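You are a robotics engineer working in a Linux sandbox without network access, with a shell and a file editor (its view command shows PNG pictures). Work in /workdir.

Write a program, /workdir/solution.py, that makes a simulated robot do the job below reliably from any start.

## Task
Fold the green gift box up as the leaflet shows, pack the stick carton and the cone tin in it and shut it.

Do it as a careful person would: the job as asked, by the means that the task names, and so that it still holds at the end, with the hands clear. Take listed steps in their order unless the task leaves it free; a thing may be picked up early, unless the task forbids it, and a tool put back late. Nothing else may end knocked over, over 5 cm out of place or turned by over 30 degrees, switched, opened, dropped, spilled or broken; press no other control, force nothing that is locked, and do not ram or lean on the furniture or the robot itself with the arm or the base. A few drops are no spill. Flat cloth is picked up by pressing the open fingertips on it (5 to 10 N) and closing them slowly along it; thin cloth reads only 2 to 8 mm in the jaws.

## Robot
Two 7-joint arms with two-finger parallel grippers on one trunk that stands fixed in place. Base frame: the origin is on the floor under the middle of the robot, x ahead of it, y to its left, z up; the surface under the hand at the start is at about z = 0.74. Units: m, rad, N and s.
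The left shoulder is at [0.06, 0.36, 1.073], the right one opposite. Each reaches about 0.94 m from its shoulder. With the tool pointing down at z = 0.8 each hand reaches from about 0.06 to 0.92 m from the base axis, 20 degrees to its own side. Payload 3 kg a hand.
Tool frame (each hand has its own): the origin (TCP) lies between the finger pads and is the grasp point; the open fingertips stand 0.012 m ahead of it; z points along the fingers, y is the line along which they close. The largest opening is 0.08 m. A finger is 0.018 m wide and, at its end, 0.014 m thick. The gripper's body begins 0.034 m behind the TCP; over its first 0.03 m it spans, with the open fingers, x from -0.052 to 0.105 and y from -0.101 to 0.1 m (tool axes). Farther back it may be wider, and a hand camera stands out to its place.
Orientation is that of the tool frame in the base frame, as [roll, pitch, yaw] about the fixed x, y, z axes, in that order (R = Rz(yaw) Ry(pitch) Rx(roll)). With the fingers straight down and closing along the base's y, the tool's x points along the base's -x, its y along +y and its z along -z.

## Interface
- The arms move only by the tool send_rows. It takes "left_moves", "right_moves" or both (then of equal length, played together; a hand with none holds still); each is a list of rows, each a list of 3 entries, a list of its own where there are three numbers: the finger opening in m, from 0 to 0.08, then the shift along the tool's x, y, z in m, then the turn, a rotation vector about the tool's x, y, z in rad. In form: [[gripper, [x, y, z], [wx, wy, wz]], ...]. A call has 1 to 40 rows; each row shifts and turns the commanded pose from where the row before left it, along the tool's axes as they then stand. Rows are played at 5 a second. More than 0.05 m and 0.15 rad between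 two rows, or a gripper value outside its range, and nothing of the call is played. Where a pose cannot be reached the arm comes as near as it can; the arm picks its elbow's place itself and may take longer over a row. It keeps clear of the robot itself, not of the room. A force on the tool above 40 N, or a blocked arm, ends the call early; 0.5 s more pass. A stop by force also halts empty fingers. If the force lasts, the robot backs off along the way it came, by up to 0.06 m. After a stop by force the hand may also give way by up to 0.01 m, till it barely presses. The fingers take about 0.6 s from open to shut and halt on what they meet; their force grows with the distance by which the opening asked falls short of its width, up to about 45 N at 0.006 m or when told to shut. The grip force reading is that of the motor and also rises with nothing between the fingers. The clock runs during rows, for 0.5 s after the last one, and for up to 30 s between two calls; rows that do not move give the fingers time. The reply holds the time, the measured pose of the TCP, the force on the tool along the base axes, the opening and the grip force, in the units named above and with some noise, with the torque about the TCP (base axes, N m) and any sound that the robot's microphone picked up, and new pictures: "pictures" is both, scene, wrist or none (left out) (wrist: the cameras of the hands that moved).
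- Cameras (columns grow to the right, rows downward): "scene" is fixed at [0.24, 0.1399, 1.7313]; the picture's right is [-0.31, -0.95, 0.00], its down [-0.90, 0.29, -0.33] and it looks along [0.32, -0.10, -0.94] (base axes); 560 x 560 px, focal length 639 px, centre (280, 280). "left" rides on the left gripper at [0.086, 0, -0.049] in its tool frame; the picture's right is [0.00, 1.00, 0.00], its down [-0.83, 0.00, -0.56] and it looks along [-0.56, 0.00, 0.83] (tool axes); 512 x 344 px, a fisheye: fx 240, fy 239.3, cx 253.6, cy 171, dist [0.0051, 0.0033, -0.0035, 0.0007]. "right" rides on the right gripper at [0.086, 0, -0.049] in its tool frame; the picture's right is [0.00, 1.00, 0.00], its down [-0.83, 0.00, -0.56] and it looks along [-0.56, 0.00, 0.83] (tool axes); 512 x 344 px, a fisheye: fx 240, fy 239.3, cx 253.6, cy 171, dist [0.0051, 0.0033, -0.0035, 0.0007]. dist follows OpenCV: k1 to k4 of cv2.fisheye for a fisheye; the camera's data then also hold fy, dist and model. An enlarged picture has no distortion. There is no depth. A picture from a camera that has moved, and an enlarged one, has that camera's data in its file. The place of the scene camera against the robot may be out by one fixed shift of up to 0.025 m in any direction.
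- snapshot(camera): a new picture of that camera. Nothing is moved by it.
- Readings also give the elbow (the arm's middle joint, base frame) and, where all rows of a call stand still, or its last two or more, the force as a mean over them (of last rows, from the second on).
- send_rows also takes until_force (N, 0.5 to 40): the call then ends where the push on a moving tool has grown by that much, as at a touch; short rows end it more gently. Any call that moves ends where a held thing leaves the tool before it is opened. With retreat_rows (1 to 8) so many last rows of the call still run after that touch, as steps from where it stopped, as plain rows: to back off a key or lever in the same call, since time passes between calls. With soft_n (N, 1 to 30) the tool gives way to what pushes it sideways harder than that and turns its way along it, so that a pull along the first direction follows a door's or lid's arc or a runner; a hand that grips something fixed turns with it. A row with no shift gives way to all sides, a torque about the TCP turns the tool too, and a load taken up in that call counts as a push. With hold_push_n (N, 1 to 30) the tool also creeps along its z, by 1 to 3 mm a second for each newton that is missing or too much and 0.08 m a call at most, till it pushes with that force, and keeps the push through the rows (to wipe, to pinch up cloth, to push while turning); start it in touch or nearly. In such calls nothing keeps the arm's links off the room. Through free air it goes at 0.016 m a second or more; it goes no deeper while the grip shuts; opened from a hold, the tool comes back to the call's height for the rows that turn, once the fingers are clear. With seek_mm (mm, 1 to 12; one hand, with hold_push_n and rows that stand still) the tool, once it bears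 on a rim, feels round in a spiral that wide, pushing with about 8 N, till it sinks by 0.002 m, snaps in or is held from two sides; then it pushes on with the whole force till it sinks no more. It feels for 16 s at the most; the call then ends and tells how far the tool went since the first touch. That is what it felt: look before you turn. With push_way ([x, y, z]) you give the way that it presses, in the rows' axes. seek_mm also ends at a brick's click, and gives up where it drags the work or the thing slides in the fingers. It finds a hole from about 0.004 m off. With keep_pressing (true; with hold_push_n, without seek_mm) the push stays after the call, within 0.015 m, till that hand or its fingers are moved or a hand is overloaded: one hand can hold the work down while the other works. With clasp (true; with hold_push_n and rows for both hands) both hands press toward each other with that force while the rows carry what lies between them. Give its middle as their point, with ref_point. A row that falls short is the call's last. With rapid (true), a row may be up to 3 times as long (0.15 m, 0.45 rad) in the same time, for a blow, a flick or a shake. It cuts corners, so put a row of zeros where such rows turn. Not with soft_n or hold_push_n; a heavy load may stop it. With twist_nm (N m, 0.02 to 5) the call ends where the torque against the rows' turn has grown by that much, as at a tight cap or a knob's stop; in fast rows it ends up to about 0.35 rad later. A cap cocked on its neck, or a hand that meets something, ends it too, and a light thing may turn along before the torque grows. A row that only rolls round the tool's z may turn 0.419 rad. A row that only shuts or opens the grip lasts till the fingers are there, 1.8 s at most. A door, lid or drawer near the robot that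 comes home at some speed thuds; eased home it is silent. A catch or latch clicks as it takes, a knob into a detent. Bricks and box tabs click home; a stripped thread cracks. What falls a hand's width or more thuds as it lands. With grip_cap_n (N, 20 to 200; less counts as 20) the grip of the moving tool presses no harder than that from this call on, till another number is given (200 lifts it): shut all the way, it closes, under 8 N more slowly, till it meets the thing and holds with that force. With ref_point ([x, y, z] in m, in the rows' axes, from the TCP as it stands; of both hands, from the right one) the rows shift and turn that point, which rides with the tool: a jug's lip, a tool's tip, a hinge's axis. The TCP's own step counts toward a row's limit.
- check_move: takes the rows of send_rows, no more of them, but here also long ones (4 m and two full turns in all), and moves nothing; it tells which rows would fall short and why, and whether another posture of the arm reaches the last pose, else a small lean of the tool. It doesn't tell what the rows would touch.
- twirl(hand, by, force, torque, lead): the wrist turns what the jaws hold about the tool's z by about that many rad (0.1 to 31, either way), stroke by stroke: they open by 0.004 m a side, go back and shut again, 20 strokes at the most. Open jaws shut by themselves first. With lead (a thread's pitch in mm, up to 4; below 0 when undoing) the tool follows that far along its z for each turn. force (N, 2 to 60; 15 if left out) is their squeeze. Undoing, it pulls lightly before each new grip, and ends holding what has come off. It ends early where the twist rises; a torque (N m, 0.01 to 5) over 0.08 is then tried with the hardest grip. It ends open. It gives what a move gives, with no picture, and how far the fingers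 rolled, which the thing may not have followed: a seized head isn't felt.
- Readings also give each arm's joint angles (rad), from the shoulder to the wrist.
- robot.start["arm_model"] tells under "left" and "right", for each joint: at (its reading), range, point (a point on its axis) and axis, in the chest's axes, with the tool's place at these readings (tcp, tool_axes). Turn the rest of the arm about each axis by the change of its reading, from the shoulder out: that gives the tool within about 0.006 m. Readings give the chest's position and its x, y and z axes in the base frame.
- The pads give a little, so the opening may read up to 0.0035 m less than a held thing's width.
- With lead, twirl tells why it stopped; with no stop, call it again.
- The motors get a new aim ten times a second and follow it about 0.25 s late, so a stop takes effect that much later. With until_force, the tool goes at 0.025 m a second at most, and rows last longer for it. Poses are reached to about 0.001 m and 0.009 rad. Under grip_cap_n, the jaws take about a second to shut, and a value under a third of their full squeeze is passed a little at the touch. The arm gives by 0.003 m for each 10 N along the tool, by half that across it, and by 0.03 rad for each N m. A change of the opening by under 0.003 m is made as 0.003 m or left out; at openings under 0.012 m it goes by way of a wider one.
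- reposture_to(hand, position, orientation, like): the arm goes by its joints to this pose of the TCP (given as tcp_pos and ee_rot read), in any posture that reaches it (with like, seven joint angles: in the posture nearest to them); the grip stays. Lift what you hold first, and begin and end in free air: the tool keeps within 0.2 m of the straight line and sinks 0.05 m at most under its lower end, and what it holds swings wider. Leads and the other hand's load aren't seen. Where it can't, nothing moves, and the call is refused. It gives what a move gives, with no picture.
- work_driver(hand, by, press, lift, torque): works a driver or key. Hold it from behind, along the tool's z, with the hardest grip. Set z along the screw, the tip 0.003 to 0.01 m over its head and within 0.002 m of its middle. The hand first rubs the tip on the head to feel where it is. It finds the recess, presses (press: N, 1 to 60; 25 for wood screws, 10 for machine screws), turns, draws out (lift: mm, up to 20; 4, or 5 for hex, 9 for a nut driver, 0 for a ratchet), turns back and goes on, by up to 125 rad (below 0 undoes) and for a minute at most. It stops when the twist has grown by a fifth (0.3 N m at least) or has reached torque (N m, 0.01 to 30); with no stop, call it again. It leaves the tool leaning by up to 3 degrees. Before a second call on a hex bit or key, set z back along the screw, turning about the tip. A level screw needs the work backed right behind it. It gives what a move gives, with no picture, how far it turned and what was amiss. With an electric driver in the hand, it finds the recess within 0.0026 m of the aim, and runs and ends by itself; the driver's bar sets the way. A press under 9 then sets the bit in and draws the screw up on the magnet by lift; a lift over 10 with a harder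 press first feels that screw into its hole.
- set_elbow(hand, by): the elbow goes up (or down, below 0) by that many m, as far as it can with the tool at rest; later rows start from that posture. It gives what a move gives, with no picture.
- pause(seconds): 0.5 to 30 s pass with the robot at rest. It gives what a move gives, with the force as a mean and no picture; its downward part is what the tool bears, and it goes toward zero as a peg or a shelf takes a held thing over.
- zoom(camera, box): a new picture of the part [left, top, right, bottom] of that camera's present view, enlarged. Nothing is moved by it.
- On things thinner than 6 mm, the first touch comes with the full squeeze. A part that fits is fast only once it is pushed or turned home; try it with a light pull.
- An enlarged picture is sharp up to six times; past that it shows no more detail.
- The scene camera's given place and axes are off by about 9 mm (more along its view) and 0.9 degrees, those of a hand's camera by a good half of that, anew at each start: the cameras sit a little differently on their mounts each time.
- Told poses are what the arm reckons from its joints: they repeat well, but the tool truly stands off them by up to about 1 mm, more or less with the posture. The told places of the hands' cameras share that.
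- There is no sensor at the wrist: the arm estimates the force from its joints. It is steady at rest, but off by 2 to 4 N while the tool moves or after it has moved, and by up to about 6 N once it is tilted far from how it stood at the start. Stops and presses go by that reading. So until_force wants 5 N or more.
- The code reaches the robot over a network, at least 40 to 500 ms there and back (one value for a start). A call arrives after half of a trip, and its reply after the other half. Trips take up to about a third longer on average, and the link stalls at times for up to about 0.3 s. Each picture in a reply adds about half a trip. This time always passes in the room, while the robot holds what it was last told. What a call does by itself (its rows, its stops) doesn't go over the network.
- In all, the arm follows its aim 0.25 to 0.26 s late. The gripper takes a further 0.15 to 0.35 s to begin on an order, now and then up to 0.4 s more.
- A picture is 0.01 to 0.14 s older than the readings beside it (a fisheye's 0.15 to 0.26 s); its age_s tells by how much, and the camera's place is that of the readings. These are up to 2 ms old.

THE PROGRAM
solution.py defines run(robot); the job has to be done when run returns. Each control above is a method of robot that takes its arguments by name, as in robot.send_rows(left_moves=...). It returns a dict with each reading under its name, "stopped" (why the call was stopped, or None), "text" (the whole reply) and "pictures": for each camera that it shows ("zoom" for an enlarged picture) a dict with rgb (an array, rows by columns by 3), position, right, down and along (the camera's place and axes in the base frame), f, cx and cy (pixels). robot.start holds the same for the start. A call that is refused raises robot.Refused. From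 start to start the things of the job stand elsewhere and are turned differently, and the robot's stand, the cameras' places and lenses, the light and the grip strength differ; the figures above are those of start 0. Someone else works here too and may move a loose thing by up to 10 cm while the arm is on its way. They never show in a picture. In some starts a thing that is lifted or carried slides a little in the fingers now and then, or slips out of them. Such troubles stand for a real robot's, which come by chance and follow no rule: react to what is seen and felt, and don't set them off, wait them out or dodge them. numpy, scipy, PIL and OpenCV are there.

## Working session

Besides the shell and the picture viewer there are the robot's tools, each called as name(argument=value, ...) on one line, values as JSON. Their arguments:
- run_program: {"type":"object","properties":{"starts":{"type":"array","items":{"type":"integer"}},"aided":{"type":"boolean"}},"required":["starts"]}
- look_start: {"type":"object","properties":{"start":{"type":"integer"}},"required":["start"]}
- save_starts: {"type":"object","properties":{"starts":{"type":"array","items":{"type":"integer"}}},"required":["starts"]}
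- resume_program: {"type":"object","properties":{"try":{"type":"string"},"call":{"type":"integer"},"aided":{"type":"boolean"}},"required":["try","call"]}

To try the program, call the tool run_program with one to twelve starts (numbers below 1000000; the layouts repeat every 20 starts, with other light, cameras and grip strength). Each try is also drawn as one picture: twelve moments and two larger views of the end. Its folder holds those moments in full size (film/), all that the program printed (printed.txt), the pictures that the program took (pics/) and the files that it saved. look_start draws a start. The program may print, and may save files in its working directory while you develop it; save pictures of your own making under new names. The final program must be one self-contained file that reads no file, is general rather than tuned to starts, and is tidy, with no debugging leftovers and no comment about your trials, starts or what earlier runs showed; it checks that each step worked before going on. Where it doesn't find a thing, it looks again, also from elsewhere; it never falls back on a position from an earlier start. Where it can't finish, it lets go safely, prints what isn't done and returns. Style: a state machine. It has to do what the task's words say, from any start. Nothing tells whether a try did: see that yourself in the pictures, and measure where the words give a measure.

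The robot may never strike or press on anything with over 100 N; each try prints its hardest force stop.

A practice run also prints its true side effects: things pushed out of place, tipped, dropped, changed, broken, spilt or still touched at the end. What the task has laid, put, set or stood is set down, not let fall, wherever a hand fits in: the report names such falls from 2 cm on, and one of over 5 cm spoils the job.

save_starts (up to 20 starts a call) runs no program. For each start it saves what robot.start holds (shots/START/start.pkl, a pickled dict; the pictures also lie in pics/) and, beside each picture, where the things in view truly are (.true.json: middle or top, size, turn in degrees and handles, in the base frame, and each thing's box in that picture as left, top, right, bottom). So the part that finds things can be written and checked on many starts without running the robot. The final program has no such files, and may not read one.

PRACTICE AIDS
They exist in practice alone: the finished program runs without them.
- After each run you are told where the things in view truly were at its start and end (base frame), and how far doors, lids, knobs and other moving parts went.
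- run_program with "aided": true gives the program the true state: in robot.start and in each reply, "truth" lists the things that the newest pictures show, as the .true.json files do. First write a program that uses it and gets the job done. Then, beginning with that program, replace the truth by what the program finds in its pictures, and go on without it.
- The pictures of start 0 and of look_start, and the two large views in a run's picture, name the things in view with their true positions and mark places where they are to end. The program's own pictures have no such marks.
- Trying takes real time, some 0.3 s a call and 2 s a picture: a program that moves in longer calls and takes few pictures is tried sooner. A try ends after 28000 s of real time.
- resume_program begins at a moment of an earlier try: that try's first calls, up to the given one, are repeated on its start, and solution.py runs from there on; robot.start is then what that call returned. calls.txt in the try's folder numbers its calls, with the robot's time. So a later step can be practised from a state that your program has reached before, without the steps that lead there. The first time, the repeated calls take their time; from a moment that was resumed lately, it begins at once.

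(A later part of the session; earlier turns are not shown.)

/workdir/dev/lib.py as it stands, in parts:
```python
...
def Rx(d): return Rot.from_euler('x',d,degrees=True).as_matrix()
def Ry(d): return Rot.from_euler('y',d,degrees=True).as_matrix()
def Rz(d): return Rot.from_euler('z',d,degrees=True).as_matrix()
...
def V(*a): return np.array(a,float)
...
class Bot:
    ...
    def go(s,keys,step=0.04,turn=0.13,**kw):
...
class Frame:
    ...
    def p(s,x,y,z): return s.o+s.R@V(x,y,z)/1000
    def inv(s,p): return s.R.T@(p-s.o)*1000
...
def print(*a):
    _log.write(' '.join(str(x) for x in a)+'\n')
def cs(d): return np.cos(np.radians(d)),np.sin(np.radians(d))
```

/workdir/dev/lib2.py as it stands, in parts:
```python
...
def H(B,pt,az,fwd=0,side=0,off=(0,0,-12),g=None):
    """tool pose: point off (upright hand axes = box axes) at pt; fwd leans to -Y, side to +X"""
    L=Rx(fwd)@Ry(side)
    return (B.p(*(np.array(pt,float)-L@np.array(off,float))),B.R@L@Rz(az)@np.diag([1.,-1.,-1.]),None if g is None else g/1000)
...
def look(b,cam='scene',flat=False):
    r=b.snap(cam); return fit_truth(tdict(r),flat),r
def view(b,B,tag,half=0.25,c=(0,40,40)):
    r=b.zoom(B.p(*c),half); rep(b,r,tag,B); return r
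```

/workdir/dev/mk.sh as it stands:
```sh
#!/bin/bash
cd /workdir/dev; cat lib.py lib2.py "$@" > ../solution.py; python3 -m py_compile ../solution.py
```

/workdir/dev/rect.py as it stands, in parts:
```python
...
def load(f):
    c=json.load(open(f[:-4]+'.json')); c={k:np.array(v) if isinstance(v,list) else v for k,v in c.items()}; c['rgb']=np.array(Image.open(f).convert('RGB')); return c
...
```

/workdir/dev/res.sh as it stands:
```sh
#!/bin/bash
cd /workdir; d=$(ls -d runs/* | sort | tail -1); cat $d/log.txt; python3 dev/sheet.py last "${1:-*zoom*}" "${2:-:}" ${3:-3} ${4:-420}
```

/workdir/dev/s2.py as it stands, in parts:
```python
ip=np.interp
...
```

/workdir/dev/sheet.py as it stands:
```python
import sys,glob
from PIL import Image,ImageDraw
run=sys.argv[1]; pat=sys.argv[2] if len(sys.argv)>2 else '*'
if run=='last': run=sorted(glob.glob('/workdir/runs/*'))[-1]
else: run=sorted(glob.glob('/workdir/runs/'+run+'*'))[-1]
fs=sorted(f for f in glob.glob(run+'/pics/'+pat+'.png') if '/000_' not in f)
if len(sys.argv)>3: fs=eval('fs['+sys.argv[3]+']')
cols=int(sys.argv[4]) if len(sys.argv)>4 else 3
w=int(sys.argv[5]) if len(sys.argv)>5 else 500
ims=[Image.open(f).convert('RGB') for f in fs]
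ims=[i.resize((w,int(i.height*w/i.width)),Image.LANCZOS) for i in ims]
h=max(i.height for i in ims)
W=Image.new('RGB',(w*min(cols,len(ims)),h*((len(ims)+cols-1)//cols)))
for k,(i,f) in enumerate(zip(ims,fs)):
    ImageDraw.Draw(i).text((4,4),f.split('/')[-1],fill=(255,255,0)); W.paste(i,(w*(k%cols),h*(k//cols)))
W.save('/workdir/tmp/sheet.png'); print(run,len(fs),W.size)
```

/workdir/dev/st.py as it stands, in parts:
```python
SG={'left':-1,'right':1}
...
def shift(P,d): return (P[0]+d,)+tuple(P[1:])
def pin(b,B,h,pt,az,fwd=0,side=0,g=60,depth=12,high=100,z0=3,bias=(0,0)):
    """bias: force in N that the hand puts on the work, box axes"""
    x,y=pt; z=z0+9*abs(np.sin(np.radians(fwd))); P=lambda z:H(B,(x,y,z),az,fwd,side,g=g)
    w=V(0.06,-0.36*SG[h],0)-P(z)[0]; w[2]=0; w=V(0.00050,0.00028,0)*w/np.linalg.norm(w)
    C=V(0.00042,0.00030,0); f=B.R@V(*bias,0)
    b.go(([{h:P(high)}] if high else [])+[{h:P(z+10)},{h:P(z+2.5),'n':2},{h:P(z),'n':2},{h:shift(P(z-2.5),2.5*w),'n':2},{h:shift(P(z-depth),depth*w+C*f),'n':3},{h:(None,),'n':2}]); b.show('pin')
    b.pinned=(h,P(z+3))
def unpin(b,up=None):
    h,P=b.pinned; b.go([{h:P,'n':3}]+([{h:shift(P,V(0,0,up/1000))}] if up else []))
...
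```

View /workdir/tmp/sheet.png

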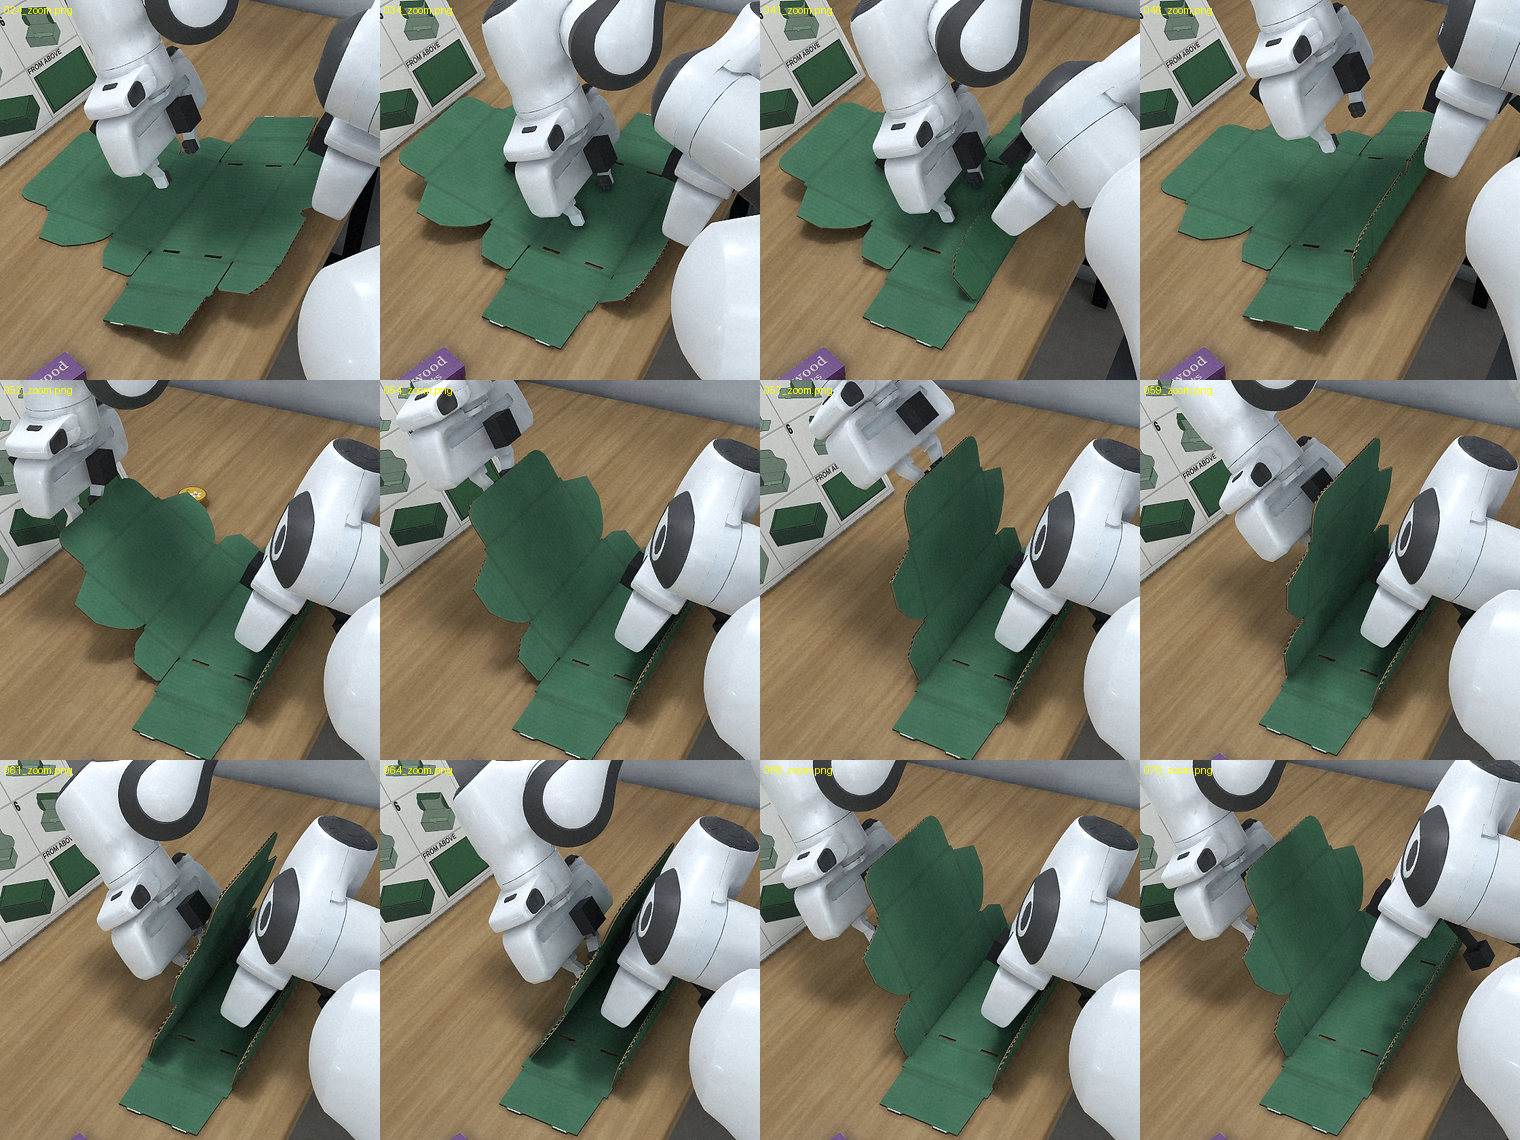

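```bash
cd /workdir/dev && cat > s3.py <<'E'
def stepB(b,B):
    h='right'; X=-15
    P=lambda y,z,ln=0,g=70: H(B,(X,y,z),90,-ln,0,(0,-9,-12),g)
    b.go([{h:P(200,170),'left':H(B,(-185,-20,130),-180,0,-12,g=72)},{h:P(282,110)},{h:P(282,42)}])
    pin(b,B,'left',(-187,0),-180,side=-12,g=72,high=45,depth=10,z0=4.9,bias=(0,1.5))
    def K(a,r,ln,pre=0):
        l=ip(a,[16,40,90,100],[0,7,8,0]); E=V(56.5,1.5)+min(r,61.2)*V(*cs(a))+max(r-61.2,0)*V(*cs(a+l))+1.5*V(cs(a+l)[1],-cs(a+l)[0])
        return E
    def edge(a):
        ln=ip(a,[20,70],[0,45]); E=K(a,225-ip(a,[16,50,70],[2,2,0]),ln); f=min(ln,90-a-8)
        return P(*(E-20*V(cs(f)[1],cs(f)[0])),ln)
    b.go([{h:edge(a)} for a in [16,18,21,25,30,36,42,48,54,60,66,72]]); view(b,B,'B 72',c=(0,80,80))
    for S in ([(76,190,45),(80,165,45),(84,135,45),(88,105,45),(93,75,45),(100,52,43),(110,48,40)],[(120,48,38),(128,48,37),(134,48,36),(139,48,36),(142,48,36)]):
        b.go([{h:P(*K(*k),k[2])} for k in S+S[-1:]]); view(b,B,f'B {S[-1]}',c=(0,60,80))
    b.r.pause(seconds=8)
    b.go([{h:P(*K(120,48,0),38)},{h:P(*K(100,48,0),43)},{h:P(110,50,45)},{h:P(170,60,30)}])
    unpin(b,90); view(b,B,'unpinned',c=(0,60,80))
def ear_pose(B,s,u,e,w=80,rho=35,r=27,back=0):
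    L=Ry(s*30); R=L@Rz(-90+s*45)@np.diag([1.,-1.,-1.])
    n=V(0,-u*cs(w)[1],cs(w)[0]); X=V(s,0,0); c,sn=cs(e)
    D=X*c+n*sn; N=X*sn-n*c
    sup=9*abs(N@R[:,0])+14*abs(N@R[:,1])
    tipc=V(s*105,u*(56.5+r*cs(w)[0]),1.5+r*cs(w)[1])+rho*D+(1.5+sup+back)*N
    tipc[2]=27
    return (B.p(*(tipc-12*R[:,2])),B.R@R,0.0)
def ears(b,B,h,tag=''):
    s=SG[h]; o='left' if s>0 else 'right'
    up=lambda P,x,y,z: shift(P,B.R@V(s*x,y,z)/1000)
    for u in (1,-1):
        E=lambda e,**k: ear_pose(B,s,u,e,**k)
        b.go([{h:up(E(0,back=12),55,0,60)},{h:up(E(0,back=12),30,0,0)},{h:E(0,back=10)},{h:E(0,back=2)}])
        b.go([{h:E(e)} for e in (5,12,20,30,42,42)]); view(b,B,f'ear {u} 42',half=0.17,c=(s*80,0,40))
        b.go([{h:E(e)} for e in (55,70,85,100,113,124,132,135,135,135)]); view(b,B,f'ear {u} 135',half=0.17,c=(s*80,0,40))
        b.r.pause(seconds=2)
        b.go([{h:E(e)} for e in (115,95,75)]+[{h:up(E(60),25,0,10)},{h:up(E(60),50,0,60)}])
    view(b,B,'ears',half=0.17,c=(s*80,0,40))
E
cat > e19.py <<'E'
def run(robot):
    b=Bot(robot); B,r=look(b); b.strict=True
    try:
        stepB(b,B)
        B,r=look(b)
        b.go([{'right':H(B,(200,190,130),45,-10,10,g=0),'left':H(B,(-120,-10,150),-135,5,g=70)},{'right':H(B,(260,110,130),-45,0,25,g=0),'left':H(B,(-40,-5,120),-90,5,g=70)}])
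        pin(b,B,'left',(-40,-3),-90,fwd=3,g=70,high=0,depth=9)
        ears(b,B,'right')
        unpin(b,110); view(b,B,'end')
    except Abort: view(b,B,'abort')
E
./mk.sh st.py s2.py s3.py e19.py; cat ../runs/037_start3/calls.txt | sed -n 28,42p
```

```text
28 54.0 s send_rows
29 55.7 s send_rows
30 58.9 s send_rows
31 64.8 s send_rows
32 65.2 s zoom
33 74.2 s pause
34 76.7 s send_rows
35 78.8 s send_rows
36 79.2 s zoom
37 79.7 s snapshot
38 82.9 s send_rows
39 86.6 s send_rows
40 88.6 s send_rows
41 89.0 s zoom
42 90.8 s send_rows
```

resume_program(try="037_start3", call=36, aided=true)

```text
start 3: the program ran to its end; ended at 128 s after 22 calls; force stops 1, the hardest at 40 N; side effects: gift mailer right dust is still touched; gift mailer right back ear is still touched; picture: runs/038_start3/film.png
truly, at the start (base frame, m): green gift box middle [0.414, 0.024, 0.741], turned -93.0 degrees; stick carton middle [0.451, 0.382, 0.749], turned -108.0 degrees; green gift box inside top [0.418, 0.023, 0.743], turned -93.0 degrees; cone tin middle [0.603, -0.231, 0.749], turned 101.0 degrees; green gift box right lid wing middle [0.581, -0.104, 0.741], turned to 0.0 degrees (shut 90.0, open 0.0); green gift box right back ear middle [0.493, -0.11, 0.741], turned to 0.0 degrees (shut 90.0, open 0.0); green gift box right outer wall middle [0.407, -0.115, 0.741], turned to 0.0 degrees (shut 90.0, open 0.0); green gift box right wall top middle [0.405, -0.149, 0.741], turned to 0.0 degrees (shut 90.0, open 0.0); green gift box lid middle [0.586, 0.015, 0.741], turned to -0.0 degrees (shut 90.0, open 0.0); green gift box back wall middle [0.501, 0.019, 0.741], turned to -0.0 degrees (shut 90.0, open 0.0); green gift box right inner wall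 middle [0.404, -0.182, 0.741], turned to 0.0 degrees (shut 90.0, open 0.0); green gift box tuck flap middle [0.668, 0.011, 0.741], turned to -0.0 degrees (shut 90.0, open 0.0); green gift box left lid wing middle [0.593, 0.134, 0.741], turned to 0.0 degrees (shut 90.0, open 0.0); green gift box left back ear middle [0.506, 0.149, 0.741], turned to 0.0 degrees (shut 90.0, open 0.0); leaflet middle [0.818, -0.014, 0.873], turned -94.0 degrees; green gift box left inner wall middle [0.424, 0.23, 0.741], turned to 0.0 degrees (shut 90.0, open 0.0)
truly, at the end (base frame, m): green gift box middle [0.376, 0.038, 0.741], turned -91.0 degrees; stick carton middle [0.451, 0.382, 0.749], turned -108.0 degrees; green gift box inside top [0.38, 0.038, 0.743], turned -91.0 degrees; cone tin middle [0.603, -0.231, 0.749], turned 101.0 degrees; green gift box right back ear middle [0.412, -0.081, 0.773], turned to 59.3 degrees (shut 90.0, open 0.0); green gift box right outer wall middle [0.373, -0.101, 0.742], turned to 0.5 degrees (shut 90.0, open 0.0); green gift box right wall top middle [0.373, -0.135, 0.742], turned to -0.0 degrees (shut 90.0, open 0.0); green gift box back wall middle [0.436, 0.037, 0.772], turned to 83.9 degrees (shut 90.0, open 0.0); green gift box front wall middle [0.314, 0.039, 0.771], turned to 79.0 degrees (shut 90.0, open 0.0); green gift box right inner wall middle [0.372, -0.168, 0.742], turned to -0.0 degrees (shut 90.0, open 0.0); green gift box right lid wing middle [0.434, -0.081, 0.859], turned to 25.9 degrees (shut 90.0, open 0.0); green gift box right front ear middle [0.311, -0.091, 0.77], turned to -0.6 degrees (shut 90.0, open 0.0); green gift box lid middle [0.446, 0.036, 0.857], turned to -0.9 degrees (shut 90.0, open 0.0); green gift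 box left outer wall middle [0.379, 0.177, 0.742], turned to 0.4 degrees (shut 90.0, open 0.0); green gift box left back ear middle [0.438, 0.167, 0.77], turned to -1.1 degrees (shut 90.0, open 0.0); green gift box left front ear middle [0.316, 0.169, 0.77], turned to -0.6 degrees (shut 90.0, open 0.0)
truly, parts that move: green gift box right lid wing turns from 90 (shut) to 0 (open) degrees: 0 at the start, -0.2 to 26.2 on the way, 25.9 at the end; green gift box right back ear turns from 90 (shut) to 0 (open) degrees: 0 at the start, -3.3 to 64.1 on the way, 59.3 at the end; green gift box right outer wall turns from 90 (shut) to 0 (open) degrees: 0 at the start, 0 to 1.1 on the way, 0.5 at the end; green gift box right wall top turns from 90 (shut) to 0 (open) degrees: 0 at the start, 0 to 0 on the way, -0 at the end; green gift box lid turns from 90 (shut) to 0 (open) degrees: -0 at the start, -0.9 to 9.7 on the way, -0.9 at the end; green gift box back wall turns from 90 (shut) to 0 (open) degrees: -0 at the start, -0 to 136.8 on the way, 83.9 at the end; green gift box right inner wall turns from 90 (shut) to 0 (open) degrees: 0 at the start, 0 to 0 on the way, -0 at the end; green gift box tuck flap turns from 90 (shut) to 0 (open) degrees: -0 at the start, -0 to 2.6 on the way, 0.2 at the end
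```

```bash
cd /workdir/dev && ./res.sh '*zoom' 4: 4 380
```

```text
[pin] t=88.2 l: e=[ 3.5 -2.3  9.9] a=0.3 F=[ 9.2 -4.1 32.6] w=71.4 r: e=[-0.7 -1.  -0.2] a=0.2 F=[0.4 0.1 0. ] w=69.8
[B 72] t=91.5 l: e=[ 2.6 -2.1  9.8] a=0.5 F=[ 7.2 -3.4 32.4] w=71.4 r: e=[-0.1 -0.4  0.3] a=0.2 F=[0.4 0.3 0.1] w=69.8
      bw=69 fw=79 lid=10 tf=3 | box [-0.3 -3.8] dyaw -0.5 z 0.742 tilt 0
[B (110, 48, 40)] t=95.0 l: e=[ 2.3 -2.1  9.8] a=0.5 F=[ 6.1 -3.2 32.9] w=71.0 r: e=[ 0.8 -0.6 -0.2] a=0.2 F=[ 3.1 -0.3  1.4] w=69.8
      bw=105 fw=79 | box [-0.3 -4.1] dyaw -0.6 z 0.742 tilt 0
[B (142, 48, 36)] t=97.6 l: e=[ 2.1 -2.1  9.8] a=0.6 F=[ 5.8 -2.3 32.7] w=71.0 r: e=[ 0.7 -0.3  1.7] a=0.5 F=[ 1.3 -0.9  4.7] w=69.8
      bw=136 fw=79 lbe=-2 rbe=-2 | box [-0.3 -4.7] dyaw -0.8 z 0.741 tilt 0
[unpinned] t=111.3 l: e=[ 0.1  0.1 -1.1] a=0.3 F=[-0.2 -0.1 -1.2] w=71.8 r: e=[-0.2  0.1 -0.3] a=0.2 F=[-0.7 -0.6 -1.1] w=69.8
      bw=78 fw=79 | box [-0.5 -4.7] dyaw -0.8 z 0.741 tilt 0
[pin] t=120.8 l: e=[ 2.4 -2.4  9. ] a=0.1 F=[ 5.5 -0.8 23.7] w=71.8 r: e=[-0.9 -0.1 -0.3] a=0.3 F=[0.1 1.4 0.7] w=0.0
[ear 1 42] t=125.0 l: e=[ 2.2 -2.4  9. ] a=0.1 F=[ 5.3 -0.6 23.6] w=71.8 r: e=[-1.1 -0.5 -0.5] a=0.2 F=[1.7 1.1 0.2] w=0.0
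      bw=91 fw=79 rbe=36 | box [0.1 0.1] dyaw 0.1 z 0.741 tilt 0
NOTE stopped in row 8 (left hand): the force on the tool passed its limit at 40 N (the readings are from after the stop); the commanded pose is now the measured one
[ABORT] t=127.8 l: e=[0. 0. 0.] a=0.0 F=[-0.9  0.5 -0.6] w=71.8 r: e=[0. 0. 0.] a=0.0 F=[ 2.5  2.2 -1.5] w=0.0
[abort] t=127.8 l: e=[0. 0. 0.] a=0.0 F=[-0.9  0.5 -0.6] w=71.8 r: e=[0. 0. 0.] a=0.0 F=[ 2.5  2.2 -1.5] w=0.0
      bw=85 fw=79 rbe=61 rlw=26 | box [-32.2  -6.7] dyaw -0.2 z 0.741 tilt 0
/workdir/runs/038_start3 3 (1140, 380)
```

View /workdir/tmp/sheet.png

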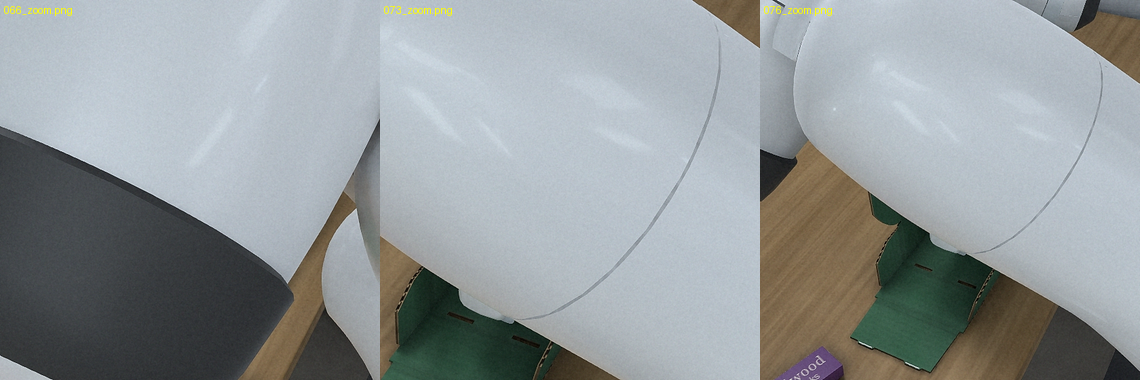

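View /workdir/tmp/hand.png

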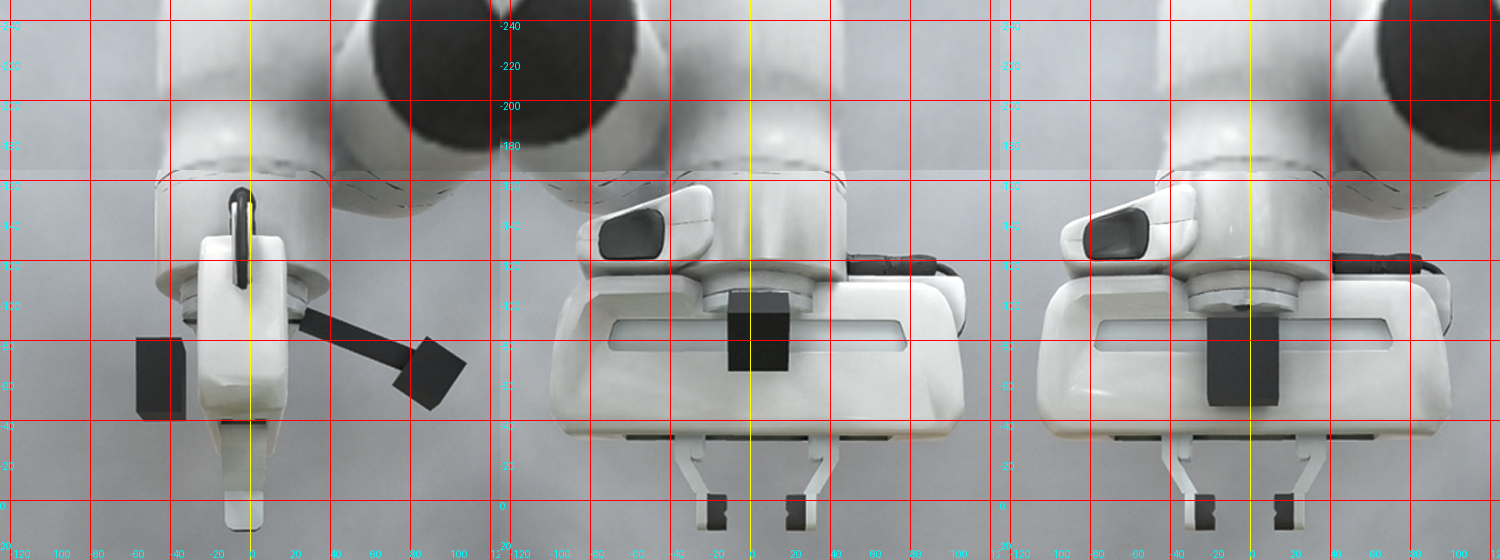

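```bash
cd /workdir && python3 -c "
import pickle
s=pickle.load(open('shots/3/start.pkl','rb'))
print(s['arm_model'])
"
```

```text
{'left': {'at': [0.05899, -0.01641, 0.04416, 2.13925, 0.0007, 1.01892, 0.1021], 'range': [[-2.86234, 2.86234], [-1.72788, 1.72788], [-2.86234, 2.86234], [0.10472, 3.03687], [-2.86234, 2.86234], [-0.57596, 3.12414], [-3.64774, 2.07694]], 'point': [[0.06, 0.36, 0.0], [0.06, 0.36, 0.0], [0.0548, 0.3603, 0.316], [0.1369, 0.3518, 0.3173], [0.5051, 0.3138, 0.1862], [0.5051, 0.3138, 0.1862], [0.5926, 0.3048, 0.0792]], 'axis': [[0.0, 0.0, -1.0], [0.0589, 0.9983, 0.0], [0.0165, -0.001, -0.9999], [0.1028, 0.9947, 0.0007], [-0.847, 0.0872, 0.5244], [0.1024, 0.9947, 0.0001], [0.0001, -0.0001, 1.0]], 'slides': [False, False, False, False, False, False, False], 'tcp': [0.5926, 0.3049, -0.0208], 'tool_axes': [[-1.0, 0.0005, 0.0001], [0.0005, 1.0, 0.0001], [-0.0001, 0.0001, -1.0]]}, 'right': {'at': [0.40125, 0.00559, 0.06964, 2.15129, -0.00087, 0.98419, 0.47054], 'range': [[-2.86234, 2.86234], [-1.72788, 1.72788], [-2.86234, 2.86234], [0.10472, 3.03687], [-2.86234, 2.86234], [-0.57596, 3.12414], [-3.64774, 2.07694]], 'point': [[0.06, -0.36, 0.0], [0.06, -0.36, 0.0], [0.0616, -0.3593, 0.316], [0.1351, -0.3219, 0.3155], [0.4609, -0.156, 0.1719], [0.4609, -0.156, 0.1719], [0.5393, -0.116, 0.0649]], 'axis': [[0.0, 0.0, 1.0], [-0.3906, 0.9206, 0.0], [0.0051, 0.0022, 1.0], [-0.4537, 0.8911, 0.0004], [0.7423, 0.3782, -0.5531], [-0.4541, 0.8909, -0.0003], [0.0006, 0.0, -1.0]], 'slides': [False, False, False, False, False, False, False], 'tcp': [0.5394, -0.116, -0.0351], 'tool_axes': [[-1.0, -0.0009, -0.0006], [-0.0009, 1.0, 0.0], [0.0006, 0.0, -1.0]]}}
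```

```bash
cd /workdir/dev && cat > model.py <<'E'
def _mir(P,sx,sy): return [(sx*x,sy*y) for x,y in P]
_EAR=[(105,59.5),(153.5,59.5),(157,63),(157,99.5),(132,113.3),(105,115)]
_WING=[(97,120),(110.8,122.4),(123,129.7),(133,140),(141.3,151.7),(149.8,165.5),(149,201.5),(97,220)]
_TUCK=[(92.4,227.5),(92.4,257.6),(90.6,266.8),(85.4,274.6),(77.6,279.8),(68.4,281.6)]
PANELS={'base':(None,None,None,[(-108.2,-56.5),(108.2,-56.5),(108.2,56.5),(-108.2,56.5)]),
 'fw':('base',(0,-56.5),(0,-1),[(-105,-56.5),(-105,-116.7),(-10.5,-116.7),(-7.4,-109.3),(0,-106.2),(7.4,-109.3),(10.5,-116.7),(105,-116.7),(105,-56.5)]),
 'bw':('base',(0,56.5),(0,1),[(-105,56.5),(105,56.5),(105,117.7),(-105,117.7)]),
 'lid':('bw',(0,117.7),(0,1),[(-97,117.7),(97,117.7),(97,227.5),(-97,227.5)]),
 'tf':('lid',(0,227.5),(0,1),_TUCK+_mir(_TUCK,-1,1)[::-1])}
for _n,_s in (('l',-1),('r',1)):
    PANELS[_n+'fe']=('fw',(_s*105,0),(_s,0),_mir(_EAR,_s,-1))
    PANELS[_n+'be']=('bw',(_s*105,0),(_s,0),_mir(_EAR,_s,1))
    PANELS[_n+'lw']=('lid',(_s*97,0),(_s,0),_mir(_WING,_s,1))
    PANELS[_n+'ow']=('base',(_s*108.2,0),(_s,0),_mir([(108.2,-57.8),(169.4,-57.8),(169.4,57.8),(108.2,57.8)],_s,1))
    PANELS[_n+'wt']=(_n+'ow',(_s*169.4,0),(_s,0),_mir([(169.4,-55),(176.1,-55),(176.1,55),(169.4,55)],_s,1))
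    PANELS[_n+'iw']=(_n+'wt',(_s*176.1,0),(_s,0),_mir([(176.1,-53.8),(234.5,-50.7),(234.5,-38),(237.5,-38),(237.5,-20),(234.5,-20),(234.5,20),(237.5,20),(237.5,38),(234.5,38),(234.5,50.7),(176.1,53.8)],_s,1))
def placed(ang):
    T={'base':(np.eye(3),np.zeros(3))}
    for k,(par,o,d,_) in PANELS.items():
        if par is None: continue
        Q=Rot.from_rotvec(np.radians(ang.get(k,0))*V(d[1],-d[0],0)).as_matrix(); o=V(*o,1.5); R,t=T[par]
        T[k]=(R@Q,R@(o-Q@o)+t)
    return T
E
cat > clr.py <<'E'
import numpy as np, os, sys
os.chdir('/workdir/tmp')
for f in ('lib.py','lib2.py','model.py','st.py','s2.py'): exec(open('/workdir/dev/'+f).read())
import builtins; print=builtins.print
def _samples(P,step=3.):
    P=np.array(P,float); out=[]
    for a,c in zip(P,np.roll(P,-1,0)):
        n=max(1,int(np.linalg.norm(c-a)/step)); out+=[a+(c-a)*i/n for i in range(n)]
    lo,hi=P.min(0),P.max(0); C=P.astype(np.float32)
    out+=[V(x,y) for x in np.arange(lo[0],hi[0],5) for y in np.arange(lo[1],hi[1],5) if cv2.pointPolygonTest(C,(float(x),float(y)),False)>0]
    return np.c_[np.array(out),np.full(len(out),1.5)]
SAMP={k:_samples(v[3]) for k,v in PANELS.items()}
def cloud(ang): return {k:SAMP[k]@R.T+t for k,(R,t) in placed(ang).items()}
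def boxes(w):
    h=w/2; o={'body':(-19.5,19.5,-101,101,-110,-34),'nub':(-52,-28,-16,16,-85,-43),'cam':(76,106,-14,14,-80,-46),'grip':(-24,24,-88,88,-158,-110)}
    for s,n in ((1,'+'),(-1,'-')):
        a=sorted((s*h,s*(h+14))); o['tip'+n]=(-9,9,a[0],a[1],-6,12)
        a=sorted((s*(h+8),s*(h+19))); o['mid'+n]=(-10,10,a[0],a[1],-20,-6)
        a=sorted((s*(h+5),s*(h+24))); o['up'+n]=(-10.5,10.5,a[0],a[1],-34,-20)
    return o
def caps(P,h,B):
    p,R=B.inv(P[0]),B.R.T@P[1]; sh=R.T@(B.inv(V(0.06,-0.36*SG[h],1.073))-p); d=V(sh[0],sh[1],0); d/=np.linalg.norm(d)
    j=V(0,0,-207)+88*d
    return {'stalk':(V(22,0,-92),V(80,0,-68),7),'wrist':(V(0,0,-150),V(0,0,-250),47),'j6':(j,j+V(0,0,-5),62)}
def sdf(P,h,B,pts):
    p,R=B.inv(P[0]),B.R.T@P[1]; q=(pts-p)@R; o={}
    for k,b in boxes((P[2] or 0)*1000).items():
        b=np.array(b).reshape(3,2); d=np.abs(q-b.mean(1))-(b[:,1]-b[:,0])/2
        o[k]=(np.linalg.norm(np.maximum(d,0),axis=1)+np.minimum(d.max(1),0)).min()
    for k,(a,c,r) in caps(P,h,B).items():
        t=np.clip((q-a)@(c-a)/((c-a)@(c-a)),0,1); o[k]=(np.linalg.norm(q-a-t[:,None]*(c-a),axis=1)-r).min()
    return o
_sph=np.random.default_rng(0).normal(size=(150,3)); _sph/=np.linalg.norm(_sph,axis=1)[:,None]
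_hp={}
def handpts(P,h,B):
    p,R=B.inv(P[0]),B.R.T@P[1]; w=round((P[2] or 0)*1000)
    if w not in _hp:
        o={}
        for k,b in boxes(w).items():
            g=[np.linspace(b[2*i],b[2*i+1],max(2,int((b[2*i+1]-b[2*i])/7)+1)) for i in range(3)]
            G=np.stack(np.meshgrid(*g),-1).reshape(-1,3); m=np.zeros(len(G),bool)
            for i in range(3): m|=(G[:,i]==b[2*i])|(G[:,i]==b[2*i+1])
            o[k]=G[m]
        _hp[w]=o
    o=dict(_hp[w])
    for k,(a,c,r) in caps(P,h,B).items(): o[k]=np.concatenate([a+(c-a)*t+r*_sph for t in (0,.5,1)])
    return {k:v@R.T+p for k,v in o.items()}
def clear(B,ang,hands,lim=10,skip=(),extra=None):
    C=cloud(ang); out=[]
    if extra: C.update(extra)
    for h,P in hands.items():
        for k,pts in C.items():
            for part,d in sdf(P,h,B,pts).items():
                d-=1.5
                if d<lim and not any((k==a or a=='*') and part.startswith(c) for a,c in skip): out.append((d,f'{h[0]}.{part}/{k}'))
        for part,pts in handpts(P,h,B).items():
            if pts[:,2].min()<lim and part[:3] not in('tip',): out.append((pts[:,2].min(),f'{h[0]}.{part}/table'))
    if len(hands)==2:
        for k,pts in handpts(hands['left'],'left',B).items():
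            for part,d in sdf(hands['right'],'right',B,pts).items():
                if d<lim+(25 if k in('wrist','j6') and part in('wrist','j6') else 0): out.append((d,f'l.{k}/r.{part}'))
    return sorted(out)
def pc(tag,*a,n=6,**k): print(tag,' '.join(f'{s}={d:.0f}' for d,s in clear(*a,**k)[:n]))
def draw(B,ang,hands,S=1.1,size=460):
    ims=[]
    for A in (np.array([[1,0,0],[0,-1,0]]),np.array([[1,0,0],[0,0,-1]]),np.array([[0,1,0],[0,0,-1]])):
        im=np.full((size*3//4,size,3),255,np.uint8); c=V(size/2,size*0.4 if A[1,1] else size*0.72)
        for h,P in hands.items():
            for k,pts in handpts(P,h,B).items():
                cv2.polylines(im,[cv2.convexHull((pts@A.T*S+c).astype(np.int32))],True,(200,0,0) if h=='left' else (0,0,220),1)
        for k,(R,t) in placed(ang).items():
            q=np.c_[np.array(PANELS[k][3]),np.full(len(PANELS[k][3]),1.5)]@R.T+t
            cv2.polylines(im,[(q@A.T*S+c).astype(np.int32)],True,(0,130,0),1,cv2.LINE_AA)
        ims.append(im)
    return np.hstack(ims)
B0=Frame((0.385,0.0),-90)
E
cat > c1.py <<'E'
exec(open('/workdir/dev/clr.py').read()); exec(open('/workdir/dev/s3.py').read())
B=B0; L=H(B,(-40,-3,3),-90,3,g=70)
for u,k in ((1,'rbe'),(-1,'rfe')):
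  for e in (0,20,42,70,100,124,135):
    pc(f'{u} {e}',B,{'fw':80,'bw':80 if e<10 else 88,k:e},{'left':L,'right':ear_pose(B,1,u,e)},skip=[('base','tip'),(k,'tip')])
E
time python3 c1.py
```

```text
1 0 r.mid+/rbe=-6 r.body/rlw=-2 r.up+/rbe=8 r.up+/rlw=9
1 20 r.body/rlw=1 r.mid+/rbe=1 r.up+/rbe=10
1 42 r.nub/rlw=-1 r.mid+/rbe=4
1 70 r.nub/rlw=-13 r.mid+/rbe=6
1 100 r.nub/rlw=-10 l.body/r.body=4 r.mid+/rbe=5 r.nub/lid=6
1 124 r.nub/rlw=-12 l.body/r.body=-8 r.nub/lid=-8 r.body/rlw=-2 r.wrist/rlw=-0 r.grip/rlw=3
1 135 r.nub/rlw=-13 l.body/r.body=-12 r.nub/lid=-12 r.body/rlw=-7 r.wrist/rlw=-5 r.grip/rlw=-3
-1 0 r.mid-/rfe=-6 r.up-/rfe=7 r.mid+/rfe=10
-1 20 r.mid-/rfe=-0 r.up-/rfe=8 r.mid+/rfe=8
-1 42 r.mid-/rfe=4 r.mid+/rfe=5 r.up-/rfe=10
-1 70 r.mid+/rfe=5
-1 100 r.mid+/rfe=6
-1 124 r.mid+/rfe=4 r.body/rbe=7 r.up+/rfe=7
-1 135 r.body/rbe=3 r.mid+/rfe=3 r.up+/rfe=5 l.body/rfe=6 r.body/fw=10
real	0m1.062s
user	0m1.060s
sys	0m0.085s
```

```bash
cd /workdir/dev && cat > c2.py <<'E'
exec(open('/workdir/dev/clr.py').read())
import itertools
B=B0; L=H(B,(-60,-3,3),-90,3,g=70)
LP=np.concatenate([v for k,v in handpts(L,'left',B).items() if k in('body','grip','wrist','nub')]); LP=LP[LP[:,0]>-20][::3]
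def ep(s,u,e,az,fwd,side,w=84,rho=35,zt=27):
    R=Rx(fwd)@Ry(s*side)@Rz(-90+s*(az+90))@np.diag([1.,-1.,-1.])
    n=V(0,-u*cs(w)[1],cs(w)[0]); X=V(s,0,0); c,sn=cs(e)
    D=X*c+n*sn; N=X*sn-n*c
    sup=9*abs(N@R[:,0])+14*abs(N@R[:,1])
    t=V(s*105,u*(56.5+zt*cs(w)[0]),0)+rho*D+(1.5+sup)*N; t[2]=zt
    return (B.p(*(t-12*R[:,2])),B.R@R,0.0)
for e in (0,30,60,90,115,135):
    res=[]; C=[cloud({'fw':79,'bw':w,'rbe':e}) for w in ((76,84) if e==0 else (82,91))]
    pts=np.concatenate([c[k] for c in C for k in('lid','rlw','bw','fw','rfe')]); pts=pts[pts[:,0]>20][::2]; pts=np.r_[pts,LP]
    ear=C[0]['rbe']
    for az,fwd,side in itertools.product((-90,-75,-60,-45,-30,-15,0),(-10,0,10,20,30),(10,20,30,40,50)):
        P=ep(1,1,e,az,fwd,side); d=min(sdf(P,'right',B,pts).values())-1.5
        se=sdf(P,'right',B,ear); d=min(d,min(v for k,v in se.items() if k[:2] not in('ti','mi','up'))-1.5)
        if d>0:
            d=min(d,min(v[:,2].min() for k,v in handpts(P,'right',B).items())-3)
        res.append((round(d),az,fwd,side))
    print(e,sorted(res,reverse=True)[:14])
E
time python3 c2.py
```

```text
0 [(3, -30, -10, 40), (3, -90, 30, 30), (2, -15, 30, 30), (2, -15, 30, 20), (2, -15, -10, 40), (1, -45, 0, 40), (1, -60, 10, 40), (0, 0, 30, 30), (0, 0, 20, 40), (0, -30, 0, 40), (0, -45, -10, 50), (-1, -45, 10, 40), (-1, -75, 20, 30), (-2, 0, 20, 30)]
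30 [(4, 0, 20, 30), (4, -45, 0, 40), (3, -30, -10, 40), (3, -60, 10, 40), (3, -75, 20, 30), (3, -90, 30, 30), (0, -75, 30, 30), (-1, 0, 30, 30), (-1, 0, 20, 20), (-1, -15, 30, 30), (-1, -30, -10, 30), (-1, -45, 10, 40), (-1, -60, 10, 30), (-1, -90, 20, 30)]
60 [(6, -90, 10, 30), (5, 0, 10, 30), (3, -75, 0, 30), (3, -90, 20, 30), (1, -60, 30, 10), (0, 0, 0, 40), (0, 0, 0, 30), (0, -15, 10, 30), (0, -15, 10, 20), (0, -60, 10, 40), (0, -60, 0, 40), (0, -75, 30, 30), (0, -75, 30, 20), (-1, 0, 30, 50)]
90 [(2, -30, 10, 30), (1, -90, 30, 30), (0, 0, 0, 40), (0, -15, 0, 50), (0, -15, 0, 40), (0, -15, 0, 30), (0, -30, 10, 20), (0, -60, 20, 30), (0, -60, 20, 20), (0, -60, 20, 10), (0, -75, 30, 30), (0, -75, 30, 20), (0, -90, 30, 50), (-1, -45, 20, 30)]
115 [(0, -60, 20, 40), (-1, -15, 0, 40), (-1, -45, 20, 30), (-1, -90, 30, 30), (-2, 0, -10, 50), (-2, -30, 10, 40), (-2, -60, 20, 30), (-2, -90, 20, 40), (-2, -90, 20, 30), (-3, -45, 10, 30), (-3, -45, 10, 20), (-3, -60, 20, 50), (-3, -75, 30, 30), (-3, -75, 0, 50)]
135 [(0, -15, 0, 50), (-1, -30, 10, 40), (-1, -45, 20, 30), (-2, -90, 0, 50), (-3, 0, -10, 50), (-4, -60, 30, 40), (-5, -60, 20, 50), (-5, -60, 20, 40), (-6, -45, 10, 50), (-6, -90, 30, 50), (-6, -90, 30, 40), (-7, -45, 10, 40), (-7, -45, 10, 30), (-7, -75, -10, 50)]
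real	0m2.485s
user	0m2.615s
sys	0m0.040s
```

```bash
cd /workdir/dev && cat > c2.py <<'E'
exec(open('/workdir/dev/clr.py').read())
from scipy.optimize import minimize
B=B0; L=H(B,(-65,12,3),-90,0,g=70)
LP=np.concatenate([v for k,v in handpts(L,'left',B).items() if k in('body','grip','wrist','nub')]); LP=LP[LP[:,0]>-30][::2]
def ep(s,u,e,az,fwd,side,zt,rho,g,f,w=80):
    R=Rx(fwd)@Ry(s*side)@Rz(-90+s*(az+90))@np.diag([1.,-1.,-1.])
    n=V(0,-u*cs(w)[1],cs(w)[0]); X=V(s,0,0); c,sn=cs(e)
    D=X*c+n*sn; N=X*sn-n*c
    sup=9*abs(N@R[:,0])+(7 if g else 14)*abs(N@R[:,1])
    t=V(s*105,u*(56.5+zt*cs(w)[0]),0)+rho*D+(1.5+sup)*N; t[2]=zt
    return (B.p(*(t-12*R[:,2]-(f*(g/2+7)*R[:,1] if g else 0))),B.R@R,g/1000)
rng=np.random.default_rng(0)
for g,f in ((0,0),(80,1),(80,-1)):
  print('g',g,f)
  for e in (0,30,60,90,115,135):
    C=[cloud({'fw':79,'bw':w,'rbe':e}) for w in (76,82)]
    pts=np.concatenate([c[k] for c in C for k in('lid','rlw','bw')]+[C[0]['fw'],C[0]['rfe']]); pts=pts[pts[:,0]>20][::2]; pts=np.r_[pts,LP]
    ear=C[1]['rbe']; nm='+' if f>0 else '-'
    def sc(x):
        P=ep(1,1,e,*x,g,f); d=min(sdf(P,'right',B,pts).values())-1.5
        se=sdf(P,'right',B,ear); d=min(d,min(v+(12 if k[:2] in('ti','mi','up') and (g==0 or k[-1]==nm) else 0) for k,v in se.items())-1.5)
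        if d>-5: d=min(d,min(v[:,2].min() for k,v in handpts(P,'right',B).items())-3)
        return d
    lo=V(-150,-40,-10,18,28); hi=V(110,40,55,38,44)
    X=lo+(hi-lo)*rng.random((500,5)); S=np.array([sc(x) for x in X]); out=[]
    for i in np.argsort(-S)[:4]:
        x,s=X[i],S[i]
        for k in range(120):
            y=np.clip(x+rng.normal(size=5)*V(8,4,4,2,2),lo,hi); t=sc(y)
            if t>s: x,s=y,t
        out.append((round(s),*np.round(x).astype(int).tolist()))
    print(' ',e,sorted(out,reverse=True))
E
time python3 c2.py
```

```text
g 0 0
  0 [(14, -94, -38, 27, 29, 37), (14, -117, -23, 36, 29, 40), (14, -131, -16, 42, 38, 44), (13, -100, -34, 30, 35, 34)]
  30 [(14, 110, 9, 35, 37, 43), (14, 3, 13, 36, 38, 43), (14, -130, -25, 46, 31, 37), (14, -149, -12, 48, 30, 35)]
  60 [(14, 95, 10, 29, 36, 35), (14, 84, 8, 20, 38, 38), (14, 78, 14, 28, 35, 38), (13, -76, 21, 29, 27, 44)]
  90 [(14, -50, 17, 32, 35, 44), (13, 81, 5, 30, 35, 33), (13, -20, -1, 33, 27, 42), (12, -113, 12, 26, 29, 44)]
  115 [(12, -45, 11, 33, 27, 42), (12, -49, 19, 30, 37, 35), (12, -53, 16, 16, 38, 41), (12, -55, 14, 19, 37, 44)]
  135 [(7, -51, 20, 32, 31, 31), (6, -46, 15, 35, 29, 35), (6, -52, 20, 36, 36, 31), (2, -55, 11, 18, 32, 43)]
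g 80 1
  0 [(14, -106, -38, 11, 26, 38), (14, -132, -27, 26, 31, 38), (14, -145, -24, 52, 38, 39), (14, -145, -32, 38, 34, 39)]
  30 [(15, -129, -39, 43, 32, 38), (14, 110, 40, 55, 37, 35), (14, 110, 37, 55, 38, 40), (12, -49, 14, 26, 38, 34)]
  60 [(14, 77, 12, 46, 27, 35), (14, 62, 30, 48, 37, 36), (14, -57, 31, 23, 38, 44), (13, -62, 27, 24, 37, 44)]
  90 [(14, 45, 36, 47, 38, 44), (13, -110, 2, 12, 38, 44), (12, -68, 29, 16, 26, 44), (12, -97, 36, 3, 37, 44)]
  115 [(13, -68, 37, 9, 35, 33), (12, -55, 35, 4, 36, 37), (11, -100, 9, 9, 36, 43), (9, 110, 22, 46, 38, 44)]
  135 [(11, -60, 37, 16, 37, 44), (10, -59, 40, 15, 35, 37), (9, -53, 40, 9, 32, 29), (7, -108, 9, 11, 34, 30)]
g 80 -1
  0 [(14, 59, -33, 11, 25, 41), (14, 59, -34, 18, 35, 41), (14, 51, -26, 22, 30, 42), (14, 47, -27, 20, 23, 39)]
  30 [(15, -5, -13, 31, 38, 42), (15, -7, -13, 34, 37, 38), (14, 2, -13, 29, 28, 40), (14, -14, -7, 32, 28, 37)]
  60 [(14, -32, -6, 42, 38, 36), (14, -32, -6, 38, 32, 28), (14, -38, 2, 49, 37, 40), (14, -40, -1, 30, 34, 34)]
  90 [(14, -42, 1, 37, 30, 34), (14, -42, -2, 38, 35, 40), (14, -44, 3, 28, 25, 29), (14, -61, -3, 46, 35, 44)]
  115 [(13, -51, -8, 33, 22, 44), (12, 86, 4, 12, 38, 29), (12, -45, -7, 42, 24, 28), (12, -74, 29, 36, 28, 44)]
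  135 [(9, -27, -7, 47, 23, 28), (9, -30, -11, 49, 24, 29), (9, -36, -12, 52, 29, 30), (9, -36, -18, 54, 33, 39)]
real	0m41.505s
user	0m41.459s
sys	0m0.140s
```

```bash
cd /workdir/dev && cat > c3.py <<'E'
exec(open('/workdir/dev/clr.py').read())
B=B0; L=H(B,(-65,12,3),-90,0,g=70)
LP=np.concatenate([v for k,v in handpts(L,'left',B).items() if k in('body','grip','wrist','nub','cam','stalk')]); LP=LP[LP[:,0]>-60][::2]
def ep(s,u,e,az,fwd,side,zt,rho,g,f,w=80):
    R=Rx(fwd)@Ry(s*side)@Rz(-90+s*(az+90))@np.diag([1.,-1.,-1.])
    n=V(0,-u*cs(w)[1],cs(w)[0]); X=V(s,0,0); c,sn=cs(e)
    D=X*c+n*sn; N=X*sn-n*c
    sup=9*abs(N@R[:,0])+(7 if g else 14)*abs(N@R[:,1])
    t=V(s*105,u*(56.5+zt*cs(w)[0]),0)+rho*D+(1.5+sup)*N; t[2]=zt
    return (B.p(*(t-12*R[:,2]-(f*(g/2+7)*R[:,1] if g else 0))),B.R@R,g/1000)
rng=np.random.default_rng(0); ES=[-12,0,15,30,45,60,75,90,105,120,132]; KN=[0,65,132]
def solve(u,g,f,other,X0,it=700):
    me='rbe' if u>0 else 'rfe'; ot='rfe' if u>0 else 'rbe'; W='bw' if u>0 else 'fw'; D=[]
    for e in ES:
        C=[cloud({'fw':79,'bw':78,W:w,me:max(e,0),ot:other}) for w in ((76,82) if u>0 else (78,90))]
        pts=np.concatenate([c[k] for c in C for k in('lid','rlw',W)]+[C[0][k] for k in('fw','bw',ot)]); pts=pts[pts[:,0]>0][::3]
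        D.append((e,np.r_[pts,LP],C[1 if u>0 else 0][me]))
    nm='+' if f>0 else '-'
    def sc(X,v=False):
        o=[]
        for e,pts,ear in D:
            P=ep(1,u,e,*[ip(e,KN,X[:,i]) for i in range(5)],g,f); d=min(sdf(P,'right',B,pts).values())-1.5
            se=sdf(P,'right',B,ear); d=min(d,min(v+(14 if k[:2] in('ti','mi','up') and (g==0 or k[-1]==nm) else 0) for k,v in se.items())-1.5)
            d=min(d,min(v[:,2].min()-(3 if k[:2] in('ti','mi','up') else 14) for k,v in handpts(P,'right',B).items())); o.append(d)
        o=np.array(o)
        if v: return np.round(o)
        return -2*np.log(np.exp(-o/2).sum())-0.015*np.abs(np.diff(X[:,:3],axis=0)).sum()-0.02*np.abs(X[:,1:3]).mean()*2
    lo=V(-150,-40,-10,20,30); hi=V(110,40,50,32,40); x=np.array(X0,float); s=sc(x)
    for k in range(it):
        y=np.clip(x+rng.normal(size=x.shape)*V(6,3,3,2,2)*(rng.random(x.shape)<0.35),lo,hi); t=sc(y)
        if t>s: x,s=y,t
    print(u,g,f,other,round(s,1),np.round(x).astype(int).tolist(),sc(x,True))
import sys
if sys.argv[1]=='b':
    for o in (0,65): solve(1,80,-1,o,[[-5,-13,33,32,40],[-30,-5,36,30,37],[-32,-11,46,24,30]])
else:
    for o in (0,65):
        solve(-1,0,0,o,[[0,10,20,28,38],[0,0,25,28,36],[0,0,30,28,34]],450)
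        solve(-1,0,0,o,[[-90,15,10,28,38],[-90,10,15,28,36],[-90,0,25,28,34]],450)
E
(python3 c3.py b & python3 c3.py f; wait)
```

```text
1 80 -1 0 5.0 [[0, -6, 30, 29, 40], [-35, -6, 38, 32, 38], [-45, -8, 43, 27, 35]] [12. 14. 16. 16. 15. 16. 15. 15. 14. 11.  8.]
1 80 -1 65 5.5 [[24, -18, 28, 32, 40], [-21, -22, 36, 32, 39], [-48, 4, 39, 23, 34]] [12. 13. 15. 16. 13. 11. 15. 15. 13. 13. 12.]
-1 0 0 0 0.8 [[-10, 1, 19, 32, 40], [-9, 19, 25, 32, 40], [-8, 12, 27, 32, 40]] [12. 11. 13. 14. 15. 14. 14. 12.  7.  5.  3.]
-1 0 0 0 8.7 [[-76, 17, 21, 32, 37], [-73, 4, 22, 30, 37], [-73, -4, 23, 27, 34]] [22. 13. 13. 14. 14. 14. 15. 15. 14. 15. 15.]
-1 0 0 65 4.4 [[-22, 1, 29, 32, 40], [-21, 1, 26, 26, 39], [-22, 3, 31, 30, 38]] [13. 11. 13. 14. 14. 14. 15. 15. 14. 10.  6.]
-1 0 0 65 8.9 [[-73, 13, 22, 31, 35], [-79, 8, 22, 27, 39], [-80, 3, 23, 32, 36]] [20. 13. 14. 14. 15. 16. 15. 15. 15. 15. 14.]
```

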